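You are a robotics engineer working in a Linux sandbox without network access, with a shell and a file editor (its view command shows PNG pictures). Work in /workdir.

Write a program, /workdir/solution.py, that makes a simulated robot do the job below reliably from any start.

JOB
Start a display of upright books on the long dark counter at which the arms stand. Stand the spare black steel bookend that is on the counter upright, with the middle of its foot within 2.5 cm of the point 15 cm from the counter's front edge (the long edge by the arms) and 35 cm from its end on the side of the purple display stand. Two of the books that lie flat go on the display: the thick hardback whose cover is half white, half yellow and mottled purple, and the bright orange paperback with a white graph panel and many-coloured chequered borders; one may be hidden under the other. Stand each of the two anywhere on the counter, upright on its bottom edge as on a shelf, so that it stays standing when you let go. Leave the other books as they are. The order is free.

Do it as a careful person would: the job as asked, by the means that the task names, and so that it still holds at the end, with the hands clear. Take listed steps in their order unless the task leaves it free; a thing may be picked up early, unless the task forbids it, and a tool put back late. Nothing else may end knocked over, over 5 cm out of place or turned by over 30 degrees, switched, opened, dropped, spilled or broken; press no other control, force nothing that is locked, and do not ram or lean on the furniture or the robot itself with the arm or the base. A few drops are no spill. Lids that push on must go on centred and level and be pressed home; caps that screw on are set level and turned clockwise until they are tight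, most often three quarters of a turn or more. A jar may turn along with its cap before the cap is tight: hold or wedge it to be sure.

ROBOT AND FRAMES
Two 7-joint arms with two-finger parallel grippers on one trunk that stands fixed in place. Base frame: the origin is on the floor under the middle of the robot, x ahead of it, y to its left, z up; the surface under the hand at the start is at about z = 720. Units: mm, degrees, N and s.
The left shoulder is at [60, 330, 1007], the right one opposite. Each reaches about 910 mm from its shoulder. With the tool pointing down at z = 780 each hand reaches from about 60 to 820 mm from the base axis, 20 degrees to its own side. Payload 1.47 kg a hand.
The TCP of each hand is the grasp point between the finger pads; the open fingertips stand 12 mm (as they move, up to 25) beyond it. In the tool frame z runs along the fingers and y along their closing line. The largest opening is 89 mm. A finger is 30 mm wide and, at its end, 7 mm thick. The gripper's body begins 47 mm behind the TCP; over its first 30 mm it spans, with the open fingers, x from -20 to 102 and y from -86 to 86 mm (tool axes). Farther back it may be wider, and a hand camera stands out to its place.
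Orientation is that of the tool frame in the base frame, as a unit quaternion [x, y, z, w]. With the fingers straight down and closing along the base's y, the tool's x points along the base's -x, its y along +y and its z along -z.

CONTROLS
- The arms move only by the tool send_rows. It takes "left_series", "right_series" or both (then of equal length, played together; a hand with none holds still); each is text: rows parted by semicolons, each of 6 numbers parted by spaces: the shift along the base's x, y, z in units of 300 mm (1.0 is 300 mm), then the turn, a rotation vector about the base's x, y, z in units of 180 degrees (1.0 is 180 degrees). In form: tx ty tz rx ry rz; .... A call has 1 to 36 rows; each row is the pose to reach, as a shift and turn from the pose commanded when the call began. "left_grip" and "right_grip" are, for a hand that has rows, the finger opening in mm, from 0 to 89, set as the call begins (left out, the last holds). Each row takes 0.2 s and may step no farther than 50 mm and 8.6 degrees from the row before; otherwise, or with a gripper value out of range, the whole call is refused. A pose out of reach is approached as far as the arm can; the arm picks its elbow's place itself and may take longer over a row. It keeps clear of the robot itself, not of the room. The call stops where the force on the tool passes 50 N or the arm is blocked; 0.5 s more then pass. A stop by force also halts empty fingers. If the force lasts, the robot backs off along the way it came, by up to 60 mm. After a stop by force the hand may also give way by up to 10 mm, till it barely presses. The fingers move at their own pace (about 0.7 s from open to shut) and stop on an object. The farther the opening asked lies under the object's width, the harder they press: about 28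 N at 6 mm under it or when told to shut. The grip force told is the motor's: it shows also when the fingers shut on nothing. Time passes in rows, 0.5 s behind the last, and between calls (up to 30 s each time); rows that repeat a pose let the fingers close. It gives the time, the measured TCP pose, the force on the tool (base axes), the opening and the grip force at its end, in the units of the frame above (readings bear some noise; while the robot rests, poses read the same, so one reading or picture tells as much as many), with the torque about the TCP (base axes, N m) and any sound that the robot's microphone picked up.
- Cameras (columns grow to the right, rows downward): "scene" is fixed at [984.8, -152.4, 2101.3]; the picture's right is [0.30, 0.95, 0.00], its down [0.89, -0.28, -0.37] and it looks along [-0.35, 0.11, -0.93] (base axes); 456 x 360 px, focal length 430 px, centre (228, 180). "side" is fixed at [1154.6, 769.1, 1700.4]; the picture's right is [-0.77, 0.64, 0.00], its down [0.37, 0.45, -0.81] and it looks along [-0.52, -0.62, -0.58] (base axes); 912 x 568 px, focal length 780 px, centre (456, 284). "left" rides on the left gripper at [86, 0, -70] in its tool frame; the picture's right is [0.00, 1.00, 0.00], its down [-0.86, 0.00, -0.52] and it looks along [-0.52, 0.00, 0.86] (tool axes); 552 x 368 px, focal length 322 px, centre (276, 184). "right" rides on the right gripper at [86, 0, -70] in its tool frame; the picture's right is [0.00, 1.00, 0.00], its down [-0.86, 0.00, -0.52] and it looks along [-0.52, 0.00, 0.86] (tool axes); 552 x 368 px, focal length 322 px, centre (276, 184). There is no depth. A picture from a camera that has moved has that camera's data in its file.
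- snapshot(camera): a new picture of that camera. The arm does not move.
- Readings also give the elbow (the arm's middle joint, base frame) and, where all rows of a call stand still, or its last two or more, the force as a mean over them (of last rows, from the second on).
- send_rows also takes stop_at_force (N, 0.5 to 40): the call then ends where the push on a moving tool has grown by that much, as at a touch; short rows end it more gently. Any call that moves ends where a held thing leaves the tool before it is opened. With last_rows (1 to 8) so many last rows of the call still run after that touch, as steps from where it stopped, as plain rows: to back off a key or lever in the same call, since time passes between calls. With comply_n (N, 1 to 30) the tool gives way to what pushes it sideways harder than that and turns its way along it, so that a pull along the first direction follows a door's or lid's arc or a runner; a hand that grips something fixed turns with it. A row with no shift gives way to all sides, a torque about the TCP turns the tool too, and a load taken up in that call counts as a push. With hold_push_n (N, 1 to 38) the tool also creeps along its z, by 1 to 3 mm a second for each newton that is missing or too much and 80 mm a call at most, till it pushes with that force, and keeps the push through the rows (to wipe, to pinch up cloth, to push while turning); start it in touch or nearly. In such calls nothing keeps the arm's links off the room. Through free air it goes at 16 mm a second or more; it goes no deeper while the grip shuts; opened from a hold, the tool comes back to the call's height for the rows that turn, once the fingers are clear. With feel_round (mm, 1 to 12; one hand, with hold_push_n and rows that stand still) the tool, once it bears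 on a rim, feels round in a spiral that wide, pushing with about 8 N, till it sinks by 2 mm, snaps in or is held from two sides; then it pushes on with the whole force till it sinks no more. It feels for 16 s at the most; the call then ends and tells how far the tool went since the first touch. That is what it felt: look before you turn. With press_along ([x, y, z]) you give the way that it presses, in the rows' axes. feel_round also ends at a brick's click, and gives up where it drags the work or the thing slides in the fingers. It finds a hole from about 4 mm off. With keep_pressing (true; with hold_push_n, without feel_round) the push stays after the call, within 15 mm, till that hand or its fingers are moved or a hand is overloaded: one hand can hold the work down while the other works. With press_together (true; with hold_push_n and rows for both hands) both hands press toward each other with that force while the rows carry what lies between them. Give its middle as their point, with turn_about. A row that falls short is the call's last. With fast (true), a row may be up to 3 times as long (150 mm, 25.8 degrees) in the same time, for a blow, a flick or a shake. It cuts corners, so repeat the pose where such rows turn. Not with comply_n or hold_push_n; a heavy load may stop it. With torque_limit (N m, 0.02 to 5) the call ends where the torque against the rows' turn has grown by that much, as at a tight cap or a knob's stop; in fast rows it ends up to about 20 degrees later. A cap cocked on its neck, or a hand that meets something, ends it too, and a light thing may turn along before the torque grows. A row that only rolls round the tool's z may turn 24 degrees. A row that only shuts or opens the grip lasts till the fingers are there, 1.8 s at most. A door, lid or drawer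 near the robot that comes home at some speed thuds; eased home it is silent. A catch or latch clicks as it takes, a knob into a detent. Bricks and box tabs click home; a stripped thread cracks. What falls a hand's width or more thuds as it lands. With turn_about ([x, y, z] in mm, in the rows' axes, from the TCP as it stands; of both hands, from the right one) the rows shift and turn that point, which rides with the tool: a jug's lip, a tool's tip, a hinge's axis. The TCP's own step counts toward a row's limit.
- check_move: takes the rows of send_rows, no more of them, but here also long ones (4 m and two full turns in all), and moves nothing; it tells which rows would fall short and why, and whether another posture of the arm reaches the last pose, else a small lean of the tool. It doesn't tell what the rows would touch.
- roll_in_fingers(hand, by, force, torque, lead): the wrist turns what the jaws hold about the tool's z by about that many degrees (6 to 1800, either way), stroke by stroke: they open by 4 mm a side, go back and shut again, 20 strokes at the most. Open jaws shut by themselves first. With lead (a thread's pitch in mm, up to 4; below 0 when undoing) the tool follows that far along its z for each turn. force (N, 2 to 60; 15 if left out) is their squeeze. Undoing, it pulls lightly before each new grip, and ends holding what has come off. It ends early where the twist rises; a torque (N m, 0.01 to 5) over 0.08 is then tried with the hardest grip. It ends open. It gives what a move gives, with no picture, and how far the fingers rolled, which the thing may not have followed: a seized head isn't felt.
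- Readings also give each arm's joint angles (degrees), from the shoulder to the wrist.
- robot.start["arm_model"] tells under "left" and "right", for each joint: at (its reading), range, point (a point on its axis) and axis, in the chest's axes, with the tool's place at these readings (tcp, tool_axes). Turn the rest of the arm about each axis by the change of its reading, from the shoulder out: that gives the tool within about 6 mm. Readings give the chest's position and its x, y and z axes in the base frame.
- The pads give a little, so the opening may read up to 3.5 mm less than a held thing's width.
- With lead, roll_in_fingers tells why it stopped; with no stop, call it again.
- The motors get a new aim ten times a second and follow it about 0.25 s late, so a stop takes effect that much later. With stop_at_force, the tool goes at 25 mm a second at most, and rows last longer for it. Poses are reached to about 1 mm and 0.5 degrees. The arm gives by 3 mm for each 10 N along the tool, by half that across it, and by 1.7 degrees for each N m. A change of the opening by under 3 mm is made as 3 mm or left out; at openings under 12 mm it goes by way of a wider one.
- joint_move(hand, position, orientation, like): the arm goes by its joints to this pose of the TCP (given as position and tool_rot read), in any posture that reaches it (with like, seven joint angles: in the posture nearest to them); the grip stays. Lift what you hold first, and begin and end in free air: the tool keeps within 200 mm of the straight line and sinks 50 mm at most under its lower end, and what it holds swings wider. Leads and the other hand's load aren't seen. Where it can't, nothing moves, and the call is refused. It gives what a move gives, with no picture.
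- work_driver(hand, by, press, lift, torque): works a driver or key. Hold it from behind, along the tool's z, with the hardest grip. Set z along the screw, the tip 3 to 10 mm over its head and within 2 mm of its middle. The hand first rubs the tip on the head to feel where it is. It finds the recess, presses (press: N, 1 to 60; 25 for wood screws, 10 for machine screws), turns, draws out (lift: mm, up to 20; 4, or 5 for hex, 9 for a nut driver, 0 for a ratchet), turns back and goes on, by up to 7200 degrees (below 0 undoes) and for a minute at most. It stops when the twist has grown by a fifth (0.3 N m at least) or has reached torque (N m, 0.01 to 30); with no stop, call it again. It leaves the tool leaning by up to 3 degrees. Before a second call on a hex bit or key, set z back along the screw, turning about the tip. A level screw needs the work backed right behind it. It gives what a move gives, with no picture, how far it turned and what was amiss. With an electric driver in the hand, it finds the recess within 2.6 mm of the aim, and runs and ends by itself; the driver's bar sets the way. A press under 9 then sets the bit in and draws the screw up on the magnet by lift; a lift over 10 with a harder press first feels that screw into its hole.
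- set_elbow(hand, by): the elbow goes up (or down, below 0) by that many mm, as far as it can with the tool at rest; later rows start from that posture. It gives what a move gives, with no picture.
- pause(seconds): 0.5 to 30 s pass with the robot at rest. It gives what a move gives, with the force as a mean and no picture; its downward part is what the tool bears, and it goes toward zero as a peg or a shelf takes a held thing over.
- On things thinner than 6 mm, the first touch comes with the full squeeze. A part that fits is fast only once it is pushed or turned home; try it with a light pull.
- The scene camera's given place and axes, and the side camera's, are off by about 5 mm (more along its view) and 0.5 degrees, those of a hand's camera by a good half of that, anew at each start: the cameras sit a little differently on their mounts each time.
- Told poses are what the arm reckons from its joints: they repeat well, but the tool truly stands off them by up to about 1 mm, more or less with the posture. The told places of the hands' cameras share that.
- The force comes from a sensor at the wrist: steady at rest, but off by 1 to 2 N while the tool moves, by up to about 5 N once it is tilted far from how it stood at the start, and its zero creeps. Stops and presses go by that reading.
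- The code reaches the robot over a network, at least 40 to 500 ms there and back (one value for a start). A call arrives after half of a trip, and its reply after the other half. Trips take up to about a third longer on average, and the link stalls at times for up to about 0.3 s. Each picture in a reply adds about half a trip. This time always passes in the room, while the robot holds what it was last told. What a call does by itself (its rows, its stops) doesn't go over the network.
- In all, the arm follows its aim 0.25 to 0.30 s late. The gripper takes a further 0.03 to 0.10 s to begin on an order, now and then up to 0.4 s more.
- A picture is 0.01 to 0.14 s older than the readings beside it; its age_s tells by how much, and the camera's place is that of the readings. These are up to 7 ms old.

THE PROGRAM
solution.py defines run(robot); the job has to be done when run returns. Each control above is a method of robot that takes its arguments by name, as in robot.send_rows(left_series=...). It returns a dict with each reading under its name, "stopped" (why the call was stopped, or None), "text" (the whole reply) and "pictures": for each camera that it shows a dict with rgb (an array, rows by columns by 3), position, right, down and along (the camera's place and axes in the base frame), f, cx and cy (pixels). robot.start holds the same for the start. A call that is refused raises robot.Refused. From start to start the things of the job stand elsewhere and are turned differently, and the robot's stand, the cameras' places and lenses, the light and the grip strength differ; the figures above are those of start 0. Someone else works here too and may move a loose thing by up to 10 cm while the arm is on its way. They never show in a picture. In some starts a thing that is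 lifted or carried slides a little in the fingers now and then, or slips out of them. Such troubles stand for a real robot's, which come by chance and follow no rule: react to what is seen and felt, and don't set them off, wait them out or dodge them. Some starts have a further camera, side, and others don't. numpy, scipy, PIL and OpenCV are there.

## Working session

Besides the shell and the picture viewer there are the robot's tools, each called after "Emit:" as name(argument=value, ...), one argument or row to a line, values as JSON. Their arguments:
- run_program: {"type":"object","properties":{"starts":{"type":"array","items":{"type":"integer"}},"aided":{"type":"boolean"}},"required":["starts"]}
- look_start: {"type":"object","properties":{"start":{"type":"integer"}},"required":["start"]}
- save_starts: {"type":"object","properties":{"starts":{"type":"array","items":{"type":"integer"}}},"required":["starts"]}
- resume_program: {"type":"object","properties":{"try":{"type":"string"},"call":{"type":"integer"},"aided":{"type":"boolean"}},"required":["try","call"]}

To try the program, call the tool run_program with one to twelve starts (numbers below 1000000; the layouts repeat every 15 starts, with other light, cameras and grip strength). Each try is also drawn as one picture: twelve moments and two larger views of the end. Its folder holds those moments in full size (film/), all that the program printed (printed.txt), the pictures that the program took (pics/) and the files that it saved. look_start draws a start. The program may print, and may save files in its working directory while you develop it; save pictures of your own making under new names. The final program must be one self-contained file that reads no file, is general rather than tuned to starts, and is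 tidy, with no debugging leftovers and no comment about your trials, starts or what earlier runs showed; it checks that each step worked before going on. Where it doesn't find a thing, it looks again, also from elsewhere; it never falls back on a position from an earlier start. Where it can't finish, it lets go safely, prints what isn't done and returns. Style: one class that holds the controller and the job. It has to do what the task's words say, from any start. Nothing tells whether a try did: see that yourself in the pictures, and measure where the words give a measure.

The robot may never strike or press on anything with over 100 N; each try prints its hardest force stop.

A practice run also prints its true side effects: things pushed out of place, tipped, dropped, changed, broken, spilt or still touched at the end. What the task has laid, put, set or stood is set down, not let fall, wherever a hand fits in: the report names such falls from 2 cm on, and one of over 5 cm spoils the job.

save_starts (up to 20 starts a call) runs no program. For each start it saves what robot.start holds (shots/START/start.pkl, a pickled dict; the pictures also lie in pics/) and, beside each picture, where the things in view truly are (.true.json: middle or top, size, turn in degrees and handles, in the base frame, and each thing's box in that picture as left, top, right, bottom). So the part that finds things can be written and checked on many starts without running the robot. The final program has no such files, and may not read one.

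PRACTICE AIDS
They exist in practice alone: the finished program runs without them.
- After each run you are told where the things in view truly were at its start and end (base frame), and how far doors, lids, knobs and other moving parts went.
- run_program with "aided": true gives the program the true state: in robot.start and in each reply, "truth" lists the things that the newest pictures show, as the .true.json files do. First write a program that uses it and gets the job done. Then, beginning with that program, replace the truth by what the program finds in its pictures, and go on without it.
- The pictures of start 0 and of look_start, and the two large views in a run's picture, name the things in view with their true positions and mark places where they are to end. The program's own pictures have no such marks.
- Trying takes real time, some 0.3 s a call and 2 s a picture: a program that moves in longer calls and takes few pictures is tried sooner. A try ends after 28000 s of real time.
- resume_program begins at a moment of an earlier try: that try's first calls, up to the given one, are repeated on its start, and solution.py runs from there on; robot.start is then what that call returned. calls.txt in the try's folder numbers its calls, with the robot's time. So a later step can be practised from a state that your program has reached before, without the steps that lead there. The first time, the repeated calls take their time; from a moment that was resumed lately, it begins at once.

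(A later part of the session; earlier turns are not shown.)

View /workdir/v/a.png

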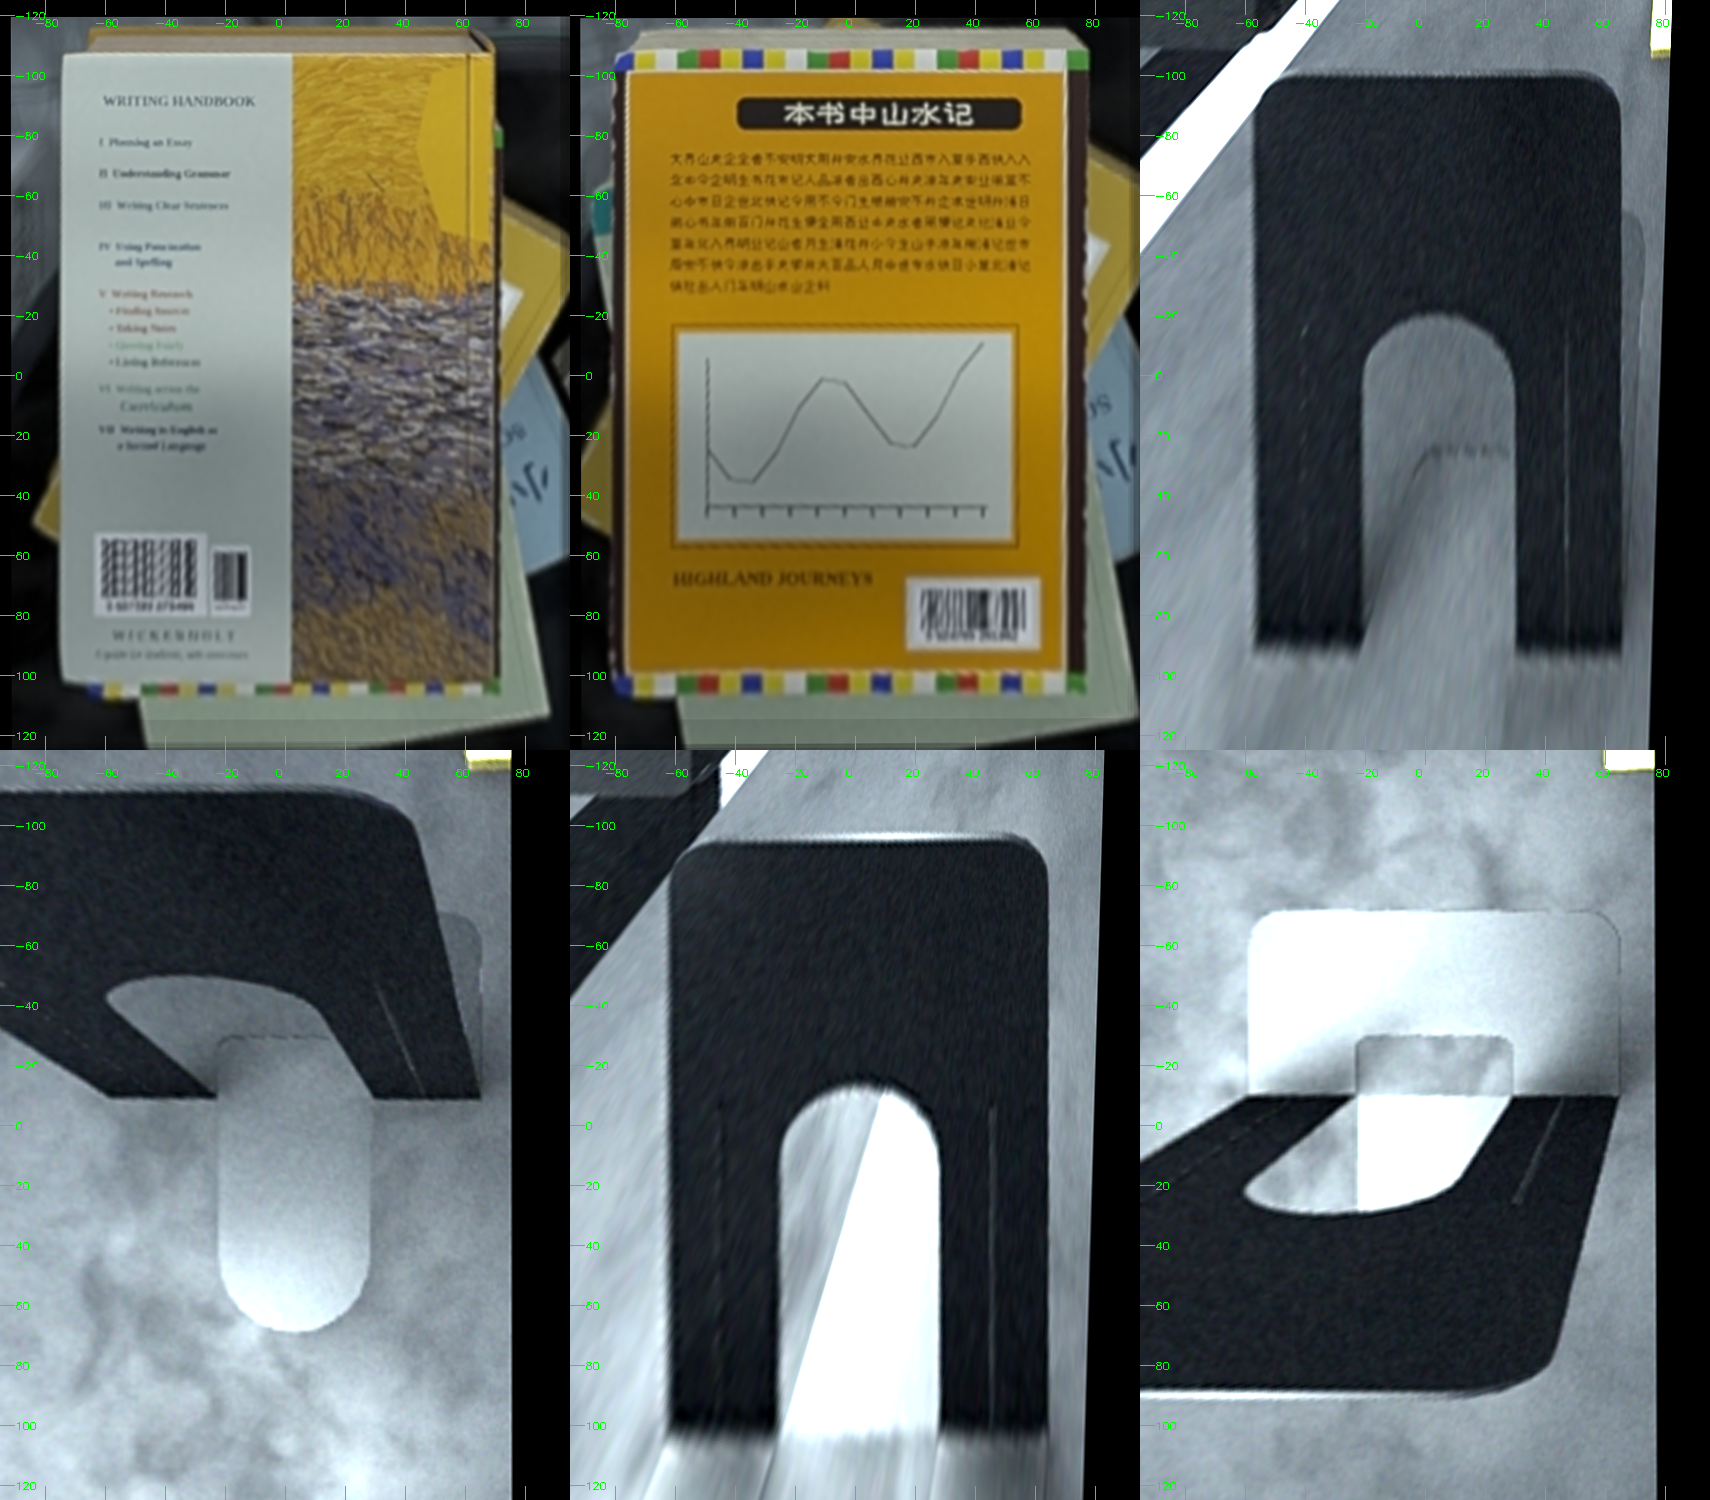

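```bash
cd /workdir && ls && cat base_exp.py && cat e3.py
```

```text
base_exp.py
cover0.npy
cover1.npy
e1.py
e2.py
e3.py
e4.py
e5.py
k2.py
kin.py
mont.py
pics
rect.py
runs
shots
sm.py
solution.py
start0
v
import numpy as np, pickle, cv2
from scipy.spatial.transform import Rotation as Rot
np.set_printoptions(precision=1,suppress=True,linewidth=200)
def Rz(a): return Rot.from_euler('z',a,degrees=True).as_matrix()
def Ry(a): return Rot.from_euler('y',a,degrees=True).as_matrix()
def Rx(a): return Rot.from_euler('x',a,degrees=True).as_matrix()
DOWN=np.diag([-1.,1,-1])
LOG=open('log.txt','w')
class X:
    def __init__(s,robot):
        s.robot=robot; s.r=robot.start; s.truth={}; s.n=0; s.up(s.r)
    def up(s,r):
        if 'left_position' in r: s.r=r
        t=r.get('truth')
        if t:
            for th in (t['things'] if isinstance(t,dict) else t): s.truth[th['name']]=th
        return r
    def pose(s,h): return np.array(s.r[h+'_position']),Rot.from_quat(s.r[h+'_tool_rot']).as_matrix()
    def log(s,h,tag=''):
        r=s.r
        p,R=s.pose(h); tt=''
        t=s.truth.get(getattr(s,'cur',None))
        if t: tt='obj %s y%d t%d rel %s'%([int(x) for x in t['centre']],t['yaw'],t['tilt'],(R.T@(t['centre']-p)).round().astype(int).tolist())
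        f=lambda v:' '.join('%g'%x for x in v)
        print(tag,h[0],r['time_s'],f(p.round()),'F',f(r[h+'_contact_force']),'T',f(r[h+'_wrist_torque']),'gap',r[h+'_finger_gap'],round(r[h+'_grasp_force']),tt,(r['stopped'] or '')[:90],*[v for k,v in r.items() if 'sound' in k or 'hear' in k],file=LOG,flush=True)
    def move(s,h,p=None,R=None,grip=None,v=40,w=7,tag='',**kw):
        p0,R0=s.pose(h)
        p=p0 if p is None else np.array(p,float); R=R0 if R is None else R
        rv=Rot.from_matrix(R@R0.T).as_rotvec(degrees=True); d=p-p0
        n=int(np.ceil(max(np.linalg.norm(d)/v,np.linalg.norm(rv)/w,1)))
        k=int(np.ceil(n/36)); m=int(np.ceil(n/k))
        for j in range(k):
            rows=';'.join(' '.join('%.5f'%x for x in np.r_[d/300,rv/180]*(i+1)/m/k) for i in range(m))
            a={h+'_series':rows}
            if grip is not None: a[h+'_grip']=grip
            s.up(s.robot.send_rows(**a,**kw))
            if s.r['stopped']: break
        s.log(h,tag)
        return s.r
    def grip(s,h,g,n=5):
        s.up(s.robot.send_rows(**{h+'_series':';'.join(['0 0 0 0 0 0']*n),h+'_grip':g})); s.log(h,'grip')
    def jm(s,h,p,R,like=None):
        a=dict(hand=h,position=list(map(float,p)),orientation=Rot.from_matrix(R).as_quat().tolist())
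        if like is not None: a['like']=list(map(float,like))
        s.up(s.robot.joint_move(**a)); s.log(h,'jm')
    def snap(s,c,tag=''):
        r=s.up(s.robot.snapshot(camera=c)); s.n+=1
        pickle.dump((r['pictures'][c],s.truth,{k:v for k,v in s.r.items() if k!='pictures'}),open('snap_%02d_%s%s.pkl'%(s.n,c,tag),'wb'))
        return r['pictures'][c]

CAMP=np.array([86.,0,-70]); CAMR=np.array([[0,1,0],[-0.857,0,-0.516],[-0.516,0,0.857]]).T
def lookpose(cam,target,psi):
    a=np.array(target,float)-cam; a/=np.linalg.norm(a)
    r=Rz(psi)@[0,1,0]; r-=a*(r@a); r/=np.linalg.norm(r)
    R=np.array([r,np.cross(a,r),a]).T@CAMR.T
    R=Rot.from_matrix(R).as_matrix()
    return cam-R@CAMP,R
LEVEL=np.array([[0,1,0],[0,0,1],[1,0,0]],float).T
def turn(s,h,psi0,psi1,p,**k):
    p0=s.pose(h)[0]; n=int(np.ceil(abs(psi1-psi0)/100)) or 1
    for i in range(1,n+1): s.move(h,p0+(np.array(p)-p0)*i/n,Rz(psi0+(psi1-psi0)*i/n)@DOWN,**k)
def run(robot):
    s=X(robot)
    tc=np.array(s.truth['table top']['top']); goal=np.array([tc[0]-352.5+150,tc[1]+615-350])
    for h,sg in (('left',1),('right',-1)):
        p=s.pose(h)[0]; s.move(h,[p[0],p[1],1120])
        s.move(h,*lookpose(np.array([340,sg*200,1250.]),[340,sg*200,720],sg*10))
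    for c in ('left','right','scene'): s.snap(c,'_survey')
    if 'side' in robot.start['pictures']: s.snap('side','_survey')
    s.move('left',*lookpose(np.array([280,480,1180.]),[280,480,720],70))
    s.snap('left','_corner')
    s.move('right',[330,-480,1150],Rz(-70)@DOWN)
    psi={'left':70,'right':-70}; s.cur='spare bookend'
    for att in range(6):
        b=s.truth['spare bookend']; c=np.array(b['centre'],float); yaw=b['yaw']
        if b['tilt']>10: print('FALLEN',file=LOG); break
        if att and np.linalg.norm(c[:2]-goal)<10: break
        h,sg=('left',1) if np.linalg.norm(c[:2]-[60,330])<600 else ('right',-1)
        o='right' if sg>0 else 'left'
        turn(s,o,psi[o],-sg*70,[330,-sg*480,1150]); psi[o]=-sg*70
        n=np.array([np.cos(np.radians(yaw)),np.sin(np.radians(yaw)),0]); g=c-6*n
        ps=sg*((sg*(yaw-90)-60)%180+60)
        ty=Rz(ps)@[0,1,0]
        turn(s,h,psi[h],ps,[g[0],g[1],1100]); psi[h]=ps
        s.move(h,np.r_[g[:2],1020]+90*ty); s.snap(h,'_bea')
        s.move(h,np.r_[g[:2],1020]-90*ty); s.snap(h,'_beb')
        s.move(h,np.r_[g[:2],950],v=25); s.snap(h,'_bec')
        if np.linalg.norm(s.truth['spare bookend']['centre']-c)>4: print('MOVED',file=LOG); s.move(h,np.r_[g[:2],1050]); continue
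        s.move(h,np.r_[g[:2],885],v=5,stop_at_force=5); s.snap(h,'_bed')
        if np.linalg.norm(s.truth['spare bookend']['centre']-c)>4: print('MOVED',file=LOG); s.move(h,np.r_[g[:2],1050]); continue
        s.grip(h,0)
        s.move(h,np.r_[g[:2],900],v=5,tag='lift')
        to=goal if sg>0 else np.array([goal[0]-30,20])
        gg=to+(Rz(sg*180-ps)@(g-c))[:2]
        turn(s,h,ps,sg*180,np.r_[gg,900],v=20,w=5,tag='carry'); psi[h]=sg*180
        s.snap(h,'_bee')
        s.move(h,np.r_[gg,875],v=3,stop_at_force=4,tag='down')
        s.grip(h,40)
        s.move(h,np.r_[gg,1020],v=25,grip=89)
        s.move(h,np.r_[gg,1020]+[0,90,0]); s.snap(h,'_bef')
    turn(s,'left',psi['left'],90,[330,450,1150])
    for k,(name,T) in enumerate((('writing handbook hardback',38),('highland journeys paperback',29))):
        s.cur=name
        s.jm('right',[500,-170,1150],Rz(-10)@DOWN,like=[55,-5,-25,95,0,90,-140])
        s.snap('right','_stack'); s.snap('scene','_stack')
        b=s.truth[name]; c=np.array(b['centre'],float); c[2]=b['foot_top_z'][0]+T/2; L=b['size'][1]
        s.move('right',*lookpose(c+[-180,0,290],c,-15)); s.snap('right','_book')
        R=Rz(b['yaw']-90)@LEVEL; u=R[:,2]
        s.jm('right',[c[0]-170,c[1],1080],R,like=[26,-6,0,150,-148,59,75])
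        for att in range(3):
            b=s.truth[name]; c=np.array(b['centre'],float); c[2]=b['foot_top_z'][0]+T/2; R=Rz(b['yaw']-90)@LEVEL; u=R[:,2]
            top=c-u*L/2
            s.move('right',top-u*70+[0,0,50],R,grip=T+20)
            s.move('right',top-u*70,R,v=5,stop_at_force=5); s.snap('right','_front')
            s.move('right',top-u*40+[0,0,5],R,v=10)
            s.move('right',top+u*12+[0,0,5],R,v=5,stop_at_force=4,tag='in'); s.snap('right','_in')
            b2=s.truth[name]
            if np.linalg.norm(np.array(b2['centre'])-b['centre'])<4: break
            print('MOVED',file=LOG); s.move('right',top-u*70,R)
        p=s.pose('right')[0]; p[2]=c[2]; dep=(p-top)@u
        s.move('right',p,R,v=2,grip=0); s.grip('right',0,3)
        s.move('right',p-u*(32-dep)+[0,0,2],R,v=5,tag='draw')
        s.move('right',p-u*(32-dep),R,v=5)
        s.grip('right',T+10,3)
        s.move('right',p,R,v=5,stop_at_force=4,tag='in2'); s.snap('right','_in2')
        s.grip('right',0)
        p=s.pose('right')[0]
        s.move('right',p+[0,0,15],R,v=4,tag='lift'); s.snap('right','_held'); s.snap('scene','_held')
        s.move('right',[tc[0]-140,p[1],p[2]+30],Rz(-10)@LEVEL,v=15,w=3,tag='carry')
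        s.move('right',[tc[0]-160,p[1],880],Rz(-20)@Ry(45)@LEVEL,v=15,w=3,tag='carry')
        s.move('right',[tc[0]-200,p[1],925],Rz(-20)@Ry(90)@LEVEL,v=15,w=3,tag='carry')
        spot=np.r_[min(goal[0],400),goal[1]-(150,280)[k]]
        s.move('right',np.r_[spot,925],Rz(0)@DOWN,v=15,w=5,tag='carry'); s.snap('right','_hang'); s.snap('scene','_hang')
        s.move('right',np.r_[spot,880],v=3,stop_at_force=10,tag='down')
        s.up(robot.pause(seconds=0.6)); s.log('right','pause')
        s.grip('right',T+5); s.grip('right',T+40)
        s.move('right',np.r_[spot,1000],v=10); s.move('right',np.r_[spot,1100],grip=89)
        s.move('right',np.r_[spot,1100]+[-30,-130,0],Rz(-15)@DOWN); s.snap('right','_stand')
    s.snap('scene','_end'); s.log('right','end')
```

```bash
cd /workdir && cat mont.py sm.py rect.py kin.py && ls runs && ls runs/005_start0
```

```text
import sys,glob,pickle,numpy as np,cv2,os
def mont(ims,out,cols=3,labels=None,w=None):
    h0,w0=ims[0].shape[:2]
    if w: h0=int(h0*w/w0); w0=w
    o=[]
    for i,im in enumerate(ims):
        im=cv2.resize(np.ascontiguousarray(im),(w0,h0),interpolation=cv2.INTER_AREA if im.shape[1]>w0 else cv2.INTER_CUBIC)
        if im.ndim==2: im=np.dstack([im]*3)
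        if labels: cv2.putText(im,str(labels[i]),(5,18),0,0.6,(255,255,0),2)
        o.append(im)
    while len(o)%cols: o.append(np.zeros_like(o[0]))
    cv2.imwrite(out,np.vstack([np.hstack(o[i:i+cols]) for i in range(0,len(o),cols)])[:,:,::-1])
def gam(im,g=0.6): return (255*(im/255.)**g).astype(np.uint8)
if __name__=='__main__':
    fs=sys.argv[4:]
    mont([gam(cv2.imread(f)[:,:,::-1],0.65) for f in fs],sys.argv[1],int(sys.argv[2]),[os.path.basename(f)[:-4] for f in fs],int(sys.argv[3]))
import sys,pickle,os
from mont import *
fs=sys.argv[4:]
mont([gam(pickle.load(open(f,'rb'))[0]['rgb'],0.65) for f in fs],sys.argv[1],int(sys.argv[2]),[os.path.dirname(f).split('start')[-1]+' '+os.path.basename(f)[5:-4] for f in fs],int(sys.argv[3]))
import pickle,glob,numpy as np,cv2
from mont import *
def proj(p,P):
    d=P-p['position']; z=d@p['along']
    return (p['cx']+p['f']*(d@p['right'])/z-0.5).astype('f4'),(p['cy']+p['f']*(d@p['down'])/z-0.5).astype('f4')
def rect(p,o,a,b,ra,rb,k=3):
    A,B=np.meshgrid(np.arange(-ra,ra,1/k),np.arange(-rb,rb,1/k))
    u,v=proj(p,o+A[...,None]*a+B[...,None]*b)
    return cv2.remap(p['rgb'],u,v,cv2.INTER_CUBIC).astype('f4')
def grid(im,ra,rb,k=3):
    im=np.ascontiguousarray(np.clip(im,0,255).astype('u1'))
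    for x in range(-120,121,20):
        if abs(x)<ra: X=int((x+ra)*k); cv2.line(im,(X,0),(X,14),(0,255,0)); cv2.line(im,(X,len(im)-14),(X,len(im)),(0,255,0)); cv2.putText(im,str(x),(X-10,26),0,0.35,(0,255,0))
        if abs(x)<rb: X=int((x+rb)*k); cv2.line(im,(0,X),(14,X),(0,255,0)); cv2.putText(im,str(x),(15,X+4),0,0.35,(0,255,0))
    return im
if __name__=='__main__':
    out=[]
    for k,(n,T) in enumerate((('writing handbook hardback',38),('highland journeys paperback',29))):
        acc=[]
        for d in sorted(glob.glob('runs/005_*')):
            p,t,_=pickle.load(open(sorted(glob.glob(d+'/*right_book.pkl'))[k],'rb')); b=t[n]
            o=np.r_[b['centre'][:2],b['foot_top_z'][0]+T]
            acc.append(rect(p,o,np.array([0,1,0]),np.array([1,0,0]),95,125))
        ref=cv2.cvtColor(acc[0],cv2.COLOR_RGB2GRAY); al=[];Ws=[]
        m=np.zeros(ref.shape,'u1'); m[70:-70,70:-70]=1
        for a in acc:
            W=np.eye(3,dtype='f4')
            for sg in (8,3,1):
                _,W=cv2.findTransformECC(cv2.GaussianBlur(ref,(0,0),sg),cv2.GaussianBlur(cv2.cvtColor(a,cv2.COLOR_RGB2GRAY),(0,0),sg),W,cv2.MOTION_HOMOGRAPHY,(3,60,1e-5),m,1)
            Ws.append(W); al.append(cv2.warpPerspective(a,W,ref.shape[::-1],flags=cv2.INTER_CUBIC|cv2.WARP_INVERSE_MAP))
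        M=cv2.warpPerspective(np.mean(al,0),np.mean(Ws,0),ref.shape[::-1],flags=cv2.INTER_CUBIC)
        np.save(f'cover{k}.npy',M); out.append(grid(M,95,125))
    best=[]
    for f in ['runs/005_start0/snap_06_left_bea.pkl','runs/005_start0/snap_07_left_beb.pkl']:
        p,t,_=pickle.load(open(f,'rb')); b=t['spare bookend']; a=np.radians(b['yaw']); n=np.array([np.cos(a),np.sin(a),0]); w=np.array([-n[1],n[0],0])
        best.append(grid(rect(p,np.array(b['centre'])-8*n,w,np.array([0,0,-1.]),95,125)*2.5,95,125))
        best.append(grid(rect(p,np.r_[b['centre'][:2],722],w,n,95,125)*2.5,95,125))
    mont(out+best,'v/a.png',3)
import pickle, numpy as np
from scipy.spatial.transform import Rotation as Rot
from scipy.optimize import least_squares
d=pickle.load(open('/workdir/shots/0/start.pkl','rb'))
CH=np.array(d['chest position'])
def fk(hand,q,model=d['arm_model']):
    m=model[hand]; R=np.eye(3); t=np.zeros(3); pts=[]; axs=[]
    for i in range(7):
        p=np.array(m['point'][i]); a=np.array(m['axis'][i]); a/=np.linalg.norm(a)
        pts.append(R@p+t+CH); axs.append(R@a)
        Ri=Rot.from_rotvec(a*np.radians(q[i]-m['at'][i])).as_matrix()
        t=t+R@(p-Ri@p); R=R@Ri
    return R@np.array(m['tcp'])+t+CH, R@np.array(m['tool_axes']).T, np.array(pts), np.array(axs)
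def ik(hand,p,R,q0,w=0.002):
    m=d['arm_model'][hand]; lo,hi=np.array(m['range']).T
    def f(q):
        pp,RR,_,_=fk(hand,q)
        return np.r_[pp-p,300*Rot.from_matrix(RR@R.T).as_rotvec(),w*(q-q0)]
    r=least_squares(f,np.clip(q0,lo+1,hi-1),bounds=(lo,hi))
    return r.x,np.linalg.norm(r.fun[:6])
if __name__=='__main__':
    np.set_printoptions(precision=0,suppress=True,linewidth=200)
    rng=np.random.default_rng(0)
    for s in (1,-1):
        R=np.array([[0,s,0],[0,0,s],[1,0,0]],float).T
        for k in range(8):
            q0=np.array(d['right_joint angles'])+(rng.normal(size=7)*40 if k else 0)
            q,e=ik('right',np.array([680,-170,797.]),R,q0)
            print(s,q,round(e,1),*fk('right',q)[2][[3,4,6]])
002_start0
003_start0
004_start0
004_start5
005_start0
005_start1
005_start10
005_start12
005_start14
005_start2
005_start3
005_start4
005_start6
005_start7
005_start8
005_start9
006_start18
006_start24
006_start29
006_start3
006_start9
007_start14
008_start14
calls.txt
film
film.png
log.txt
pics
printed.txt
snap_01_left_survey.pkl
snap_02_right_survey.pkl
snap_03_scene_survey.pkl
snap_04_side_survey.pkl
snap_05_left_corner.pkl
snap_06_left_bea.pkl
snap_07_left_beb.pkl
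snap_08_left_bec.pkl
snap_09_left_bed.pkl
snap_10_left_bee.pkl
snap_11_left_bef.pkl
snap_12_right_stack.pkl
snap_13_scene_stack.pkl
snap_14_right_book.pkl
snap_15_right_front.pkl
snap_16_right_in.pkl
snap_17_right_in2.pkl
snap_18_right_held.pkl
snap_19_scene_held.pkl
snap_20_right_hang.pkl
snap_21_scene_hang.pkl
snap_22_right_stand.pkl
snap_23_right_stack.pkl
snap_24_scene_stack.pkl
snap_25_right_book.pkl
snap_26_right_front.pkl
snap_27_right_in.pkl
snap_28_right_in2.pkl
snap_29_right_held.pkl
snap_30_scene_held.pkl
snap_31_right_hang.pkl
snap_32_scene_hang.pkl
snap_33_right_stand.pkl
snap_34_scene_end.pkl
solution.py
```

```bash
cd /workdir && python sm.py v/a.png 4 480 runs/005_start0/snap_0{1,2,3,4,5,6,7,8,9}*.pkl runs/005_start0/snap_1{0,1,2,4,5,6,7}*.pkl && python sm.py v/b.png 4 480 runs/005_start0/snap_1{8,9}*.pkl runs/005_start0/snap_2{0,1,2,3,5,6,7,9}*.pkl runs/005_start0/snap_3{1,3,4}*.pkl; cat runs/005_start0/log.txt | cut -c1-170 | head -70
```

```text
 l 1.1 434 161 1120 F 0.2 0.2 0.1 T -0.03 0.03 0 gap 88.7 0  
 l 2.8 378 206 1146 F 0.5 -0.1 -0.1 T 0 0.08 -0.01 gap 88.7 0  
 r 3.7 366 -139 1120 F 0.2 0.2 -0.2 T -0.02 0.03 0 gap 88.7 0  
 r 5.4 377 -206 1146 F -0.2 1.2 -1.1 T -0.15 0.06 0.1 gap 88.7 0  
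 l 8.5 292 516 1074 F -0.2 0 -0.3 T -0.01 -0.02 0.02 gap 88.7 0  
 r 11.4 330 -480 1150 F 0.1 0.3 0 T -0.03 0.01 0 gap 88.7 0  
 r 12.2 330 -480 1150 F -0.1 0.1 0.1 T -0.01 -0.02 0 gap 88.7 0 obj [450, 169, 817] y-90 t0 rel [569, 337, 330] 
 l 14.8 371 345 1087 F 0.2 -0.1 -0.2 T 0.02 0.04 0.01 gap 88.7 0 obj [450, 169, 817] y-90 t0 rel [188, 35, 272] 
 l 17.1 451 176 1100 F 0 0.3 0.1 T -0.05 0.01 0 gap 88.7 0 obj [450, 169, 817] y-90 t0 rel [1, 7, 283] 
 l 18.6 450 85 1020 F -0.1 -0.1 0.2 T 0.02 -0.02 0 gap 88.7 0 obj [450, 169, 817] y-90 t0 rel [2, -84, 203] 
 l 20.4 450 265 1020 F 0.2 -0.2 0.1 T 0.04 0.03 -0.01 gap 88.7 0 obj [450, 169, 817] y-90 t0 rel [0, 96, 204] 
 l 22.2 450 174 950 F -0.2 0.1 0 T -0.02 -0.03 -0.01 gap 88.7 0 obj [450, 169, 817] y-90 t0 rel [1, 5, 133] 
 l 25.6 450 176 885 F -0.2 0 0.2 T 0.01 -0.03 0 gap 88.7 0 obj [450, 169, 817] y-90 t0 rel [1, 7, 68] 
grip l 28.1 450 176 885 F 0.2 -0.2 -0.1 T 0.01 0.1 0 gap 1.9 24 obj [450, 168, 818] y-90 t0 rel [1, 8, 67] 
lift l 29.3 450 175 900 F 0 -0.2 -3.3 T 0.01 0 -0.01 gap 1.9 24 obj [450, 167, 833] y-90 t0 rel [0, 8, 67] 
carry l 30.8 394 221 899 F -0.2 -0.1 -3 T 0.03 -0.02 0 gap 1.9 25 obj [394, 214, 832] y-90 t0 rel [0, 8, 67] 
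down l 33.1 395 221 885 F -0.1 -0.4 -2.5 T 0.05 0.04 0.01 gap 1.9 25 obj [395, 213, 818] y-90 t0 rel [0, 8, 67] stopped in row 8 (left hand): the force on the tool change
grip l 35.2 395 221 885 F 0 -0.2 -0.1 T 0.04 0 0 gap 40.0 0 obj [395, 214, 817] y-90 t0 rel [0, 7, 68] 
 l 37.1 394 222 1021 F 0.2 0.1 -0.2 T -0.01 0.01 0 gap 88.7 0 obj [395, 214, 817] y-90 t0 rel [-1, 8, 204] 
 l 38.3 394 311 1020 F 0 -0.3 0.1 T 0.05 0 0 gap 88.7 0 obj [395, 214, 817] y-90 t0 rel [-1, 97, 202] 
 l 41.8 330 450 1150 F -0.5 0.2 0.1 T -0.03 -0.07 0.01 gap 88.7 0 obj [395, 214, 817] y-90 t0 rel [238, -67, 332] 
jm r 43.6 500 -169 1150 F 0.1 0.1 0.2 T 0 0.01 -0.01 gap 88.7 0 obj [729, -175, 821] y90 t0 rel [-226, 34, 330] 
 r 46.4 635 -184 1053 F 0.1 0 0.4 T 0 0.01 -0.01 gap 88.7 0 obj [729, -175, 821] y90 t0 rel [-90, 0, 234] 
jm r 52.6 559 -175 1080 F 0.6 -0.7 3.8 T 0.01 0.56 0.1 gap 88.7 0 obj [729, -175, 821] y90 t0 rel [2, -260, 169] 
 r 55.1 554 -176 881 F 0.5 -0.9 3.7 T 0 0.56 0.12 gap 58.0 0 obj [729, -175, 821] y90 t0 rel [1, -60, 175] 
 r 57.9 552 -174 831 F 0.8 -0.8 3.7 T 0 0.56 0.12 gap 58.0 0 obj [729, -175, 821] y90 t0 rel [-2, -10, 177] 
 r 60.4 583 -175 836 F 0.3 -0.6 3.6 T 0 0.54 0.09 gap 58.0 0 obj [729, -175, 821] y90 t0 rel [0, -14, 146] 
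in r 63.3 636 -175 836 F 0.6 -0.5 3.7 T 0 0.56 0.07 gap 58.0 0 obj [729, -175, 821] y90 t0 rel [0, -15, 93] 
 r 65.2 635 -175 832 F -0.8 -0.9 3.9 T 0 0.59 0.13 gap 38.1 28 obj [729, -176, 821] y90 t0 rel [-1, -11, 94] 
grip r 66.5 635 -175 832 F -0.5 -0.7 3.9 T 0.01 0.58 0.1 gap 38.1 28 obj [729, -176, 821] y90 t0 rel [-1, -11, 94] 
draw r 68.8 617 -175 832 F 1.6 -0.6 3.8 T 0.01 0.63 0.02 gap 38.1 28 obj [711, -176, 822] y90 t0 rel [-1, -10, 94] 
 r 69.7 617 -175 832 F 0.5 -1 3.7 T 0.09 0.73 0.11 gap 38.1 28 obj [711, -176, 821] y90 t0 rel [-1, -10, 94] 
grip r 71.9 617 -175 831 F 0.8 -0.5 3.9 T 0 0.59 0.07 gap 47.7 0 obj [711, -176, 821] y90 t0 rel [-1, -11, 94] 
in2 r 73.4 636 -176 831 F 0.5 -0.7 4 T 0.01 0.6 0.09 gap 47.7 0 obj [711, -176, 821] y90 t0 rel [0, -10, 75] 
grip r 75.4 636 -176 831 F 0.6 -0.6 3.9 T 0 0.59 0.08 gap 38.1 28 obj [711, -176, 821] y90 t0 rel [0, -10, 75] 
lift r 77.0 636 -176 846 F 1 -0.7 -4.9 T 0.01 1.12 0.07 gap 38.1 28 obj [711, -175, 835] y90 t1 rel [1, -10, 75] 
carry r 80.4 456 -175 861 F 0.8 -0.3 -5 T 0.23 1.26 0.05 gap 38.1 28 obj [531, -188, 851] y80 t0 rel [0, -10, 76] 
carry r 84.2 437 -176 880 F 0.2 -0.5 -7.2 T 0.29 0.75 0.01 gap 38.1 28 obj [480, -191, 819] y70 t46 rel [1, -11, 76] 
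carry r 88.4 398 -176 926 F 0.2 -0.2 -8.5 T 0.06 -0.01 -0.01 gap 38.1 28 obj [389, -173, 850] y70 t90 rel [0, -10, 76] 
carry r 93.5 394 65 924 F 0 -0.1 -8.7 T 0.05 -0.01 -0.01 gap 38.1 28 obj [394, 54, 848] y180 t91 rel [-1, -10, 76] 
down r 96.6 395 65 903 F 0.1 0.2 -7.6 T 0.04 -0.03 -0.01 gap 38.1 28 obj [395, 54, 827] y180 t91 rel [0, -10, 76] stopped in row 11 (right hand): the force on the tool ch
pause r 97.8 395 65 903 F -0.1 0 -8.4 T 0.03 -0.01 0 gap 38.1 28 obj [395, 54, 827] y180 t91 rel [-1, -10, 76] 
grip r 99.7 395 65 903 F 0.4 -1.2 1 T -0.02 0.02 -0.01 gap 42.8 0 obj [395, 52, 826] y180 t90 rel [-1, -12, 77] 
grip r 101.8 395 65 903 F 0.2 0.1 0.1 T 0.01 0.02 0 gap 78.1 0 obj [395, 52, 826] y180 t90 rel [-1, -12, 77] 
 r 104.4 394 65 1000 F 0 0 0.2 T 0.03 -0.01 -0.01 gap 78.1 0 obj [395, 52, 826] y180 t90 rel [-1, -11, 174] 
 r 105.7 395 65 1099 F 0.2 0.1 0.1 T 0.01 0.02 -0.01 gap 88.7 0 obj [395, 52, 826] y180 t90 rel [-1, -10, 273] 
 r 107.3 364 -66 1101 F -0.3 0 0.2 T 0.02 -0.04 0 gap 88.7 0 obj [395, 52, 826] y180 t90 rel [1, 120, 275] 
jm r 109.7 500 -169 1150 F -0.1 0.1 0 T 0.01 -0.01 -0.01 gap 88.7 0 obj [770, -170, 790] y90 t0 rel [-266, 45, 361] 
 r 112.7 677 -179 1019 F 0 -0.3 0 T 0.07 0 -0.01 gap 88.7 0 obj [770, -170, 790] y90 t0 rel [-90, 0, 231] 
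jm r 119.0 601 -170 1080 F 0.5 -0.8 4.1 T 0.01 0.62 0.11 gap 88.7 0 obj [770, -170, 790] y90 t0 rel [-1, -290, 169] 
 r 120.9 591 -170 847 F 0.7 -0.8 3.8 T 0.01 0.57 0.12 gap 48.7 0 obj [770, -170, 790] y90 t0 rel [0, -57, 179] 
 r 123.6 592 -170 798 F 0.6 -0.8 3.6 T 0.01 0.54 0.12 gap 48.7 0 obj [770, -170, 790] y90 t0 rel [0, -8, 178] 
 r 125.2 622 -170 802 F 0.6 -0.7 3.8 T 0.01 0.56 0.11 gap 48.7 0 obj [770, -170, 790] y90 t0 rel [0, -12, 148] 
in r 128.1 674 -170 802 F 0.4 -0.6 3.8 T 0.01 0.58 0.09 gap 48.7 0 obj [770, -170, 790] y90 t0 rel [0, -13, 96] 
 r 129.5 673 -170 798 F -1.1 -1.5 3.9 T -0.04 0.65 0.05 gap 28.8 28 obj [771, -170, 790] y90 t0 rel [0, -8, 98] 
grip r 130.8 674 -170 798 F -0.6 -1.5 3.6 T -0.04 0.6 0.06 gap 28.8 28 obj [771, -170, 790] y90 t0 rel [0, -8, 98] 
draw r 133.3 653 -170 798 F 2 -0.6 3.8 T 0.03 0.57 0.06 gap 28.8 28 obj [750, -171, 790] y90 t0 rel [0, -8, 97] 
 r 134.1 653 -170 798 F 0.1 -1.7 3.8 T 0.11 0.81 0.03 gap 28.8 28 obj [750, -170, 790] y90 t0 rel [0, -8, 97] 
grip r 136.4 654 -170 798 F 0.6 -0.6 3.8 T 0.01 0.58 0.08 gap 38.8 0 obj [750, -170, 790] y90 t0 rel [-1, -9, 96] 
in2 r 138.1 673 -170 797 F 0.7 -0.8 3.8 T 0.01 0.57 0.11 gap 38.8 0 obj [750, -170, 790] y90 t0 rel [0, -7, 77] 
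grip r 140.1 673 -170 798 F 0.3 -0.6 6.1 T 0.06 0.49 0.12 gap 29.1 28 obj [750, -170, 790] y89 t0 rel [0, -8, 77] 
lift r 142.5 674 -170 813 F 0.5 -0.6 -3.2 T 0.02 1.09 0.08 gap 28.8 28 obj [751, -171, 804] y89 t0 rel [0, -9, 77] 
carry r 146.5 457 -170 828 F 0.8 0 -3.4 T 0.2 1.06 -0.01 gap 28.8 27 obj [533, -184, 820] y80 t1 rel [-1, -9, 77] 
carry r 151.1 437 -170 880 F 0.5 -0.7 -4.8 T 0.3 0.62 0.06 gap 29.1 28 obj [483, -187, 819] y69 t46 rel [0, -8, 77] 
carry r 155.3 397 -171 925 F 0.4 0 -6.6 T 0.02 0.05 0.01 gap 29.1 28 obj [389, -169, 847] y70 t91 rel [-1, -8, 78] 
carry r 160.4 395 -64 925 F 0 -0.2 -6.7 T 0.06 0 0 gap 29.1 28 obj [396, -72, 847] y180 t91 rel [-2, -8, 78] 
down r 163.2 395 -65 906 F -0.2 -0.4 -5.2 T 0.01 -0.24 -0.02 gap 28.8 28 obj [395, -73, 828] y180 t91 rel [-1, -8, 79] stopped in row 10 (right hand): the force on the to
pause r 164.5 395 -64 907 F -0.2 0.4 -5.7 T 0.1 0.14 -0.01 gap 28.8 28 obj [395, -73, 829] y180 t91 rel [-1, -8, 78] 
grip r 166.3 395 -64 907 F 0 -0.2 -0.1 T 0.05 0.01 0.01 gap 33.5 0 obj [395, -74, 828] y180 t90 rel [0, -10, 79] 
grip r 168.4 395 -64 907 F 0 -0.3 -0.1 T 0.07 0 0.01 gap 68.8 0 obj [395, -74, 828] y180 t90 rel [0, -10, 79] 
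```

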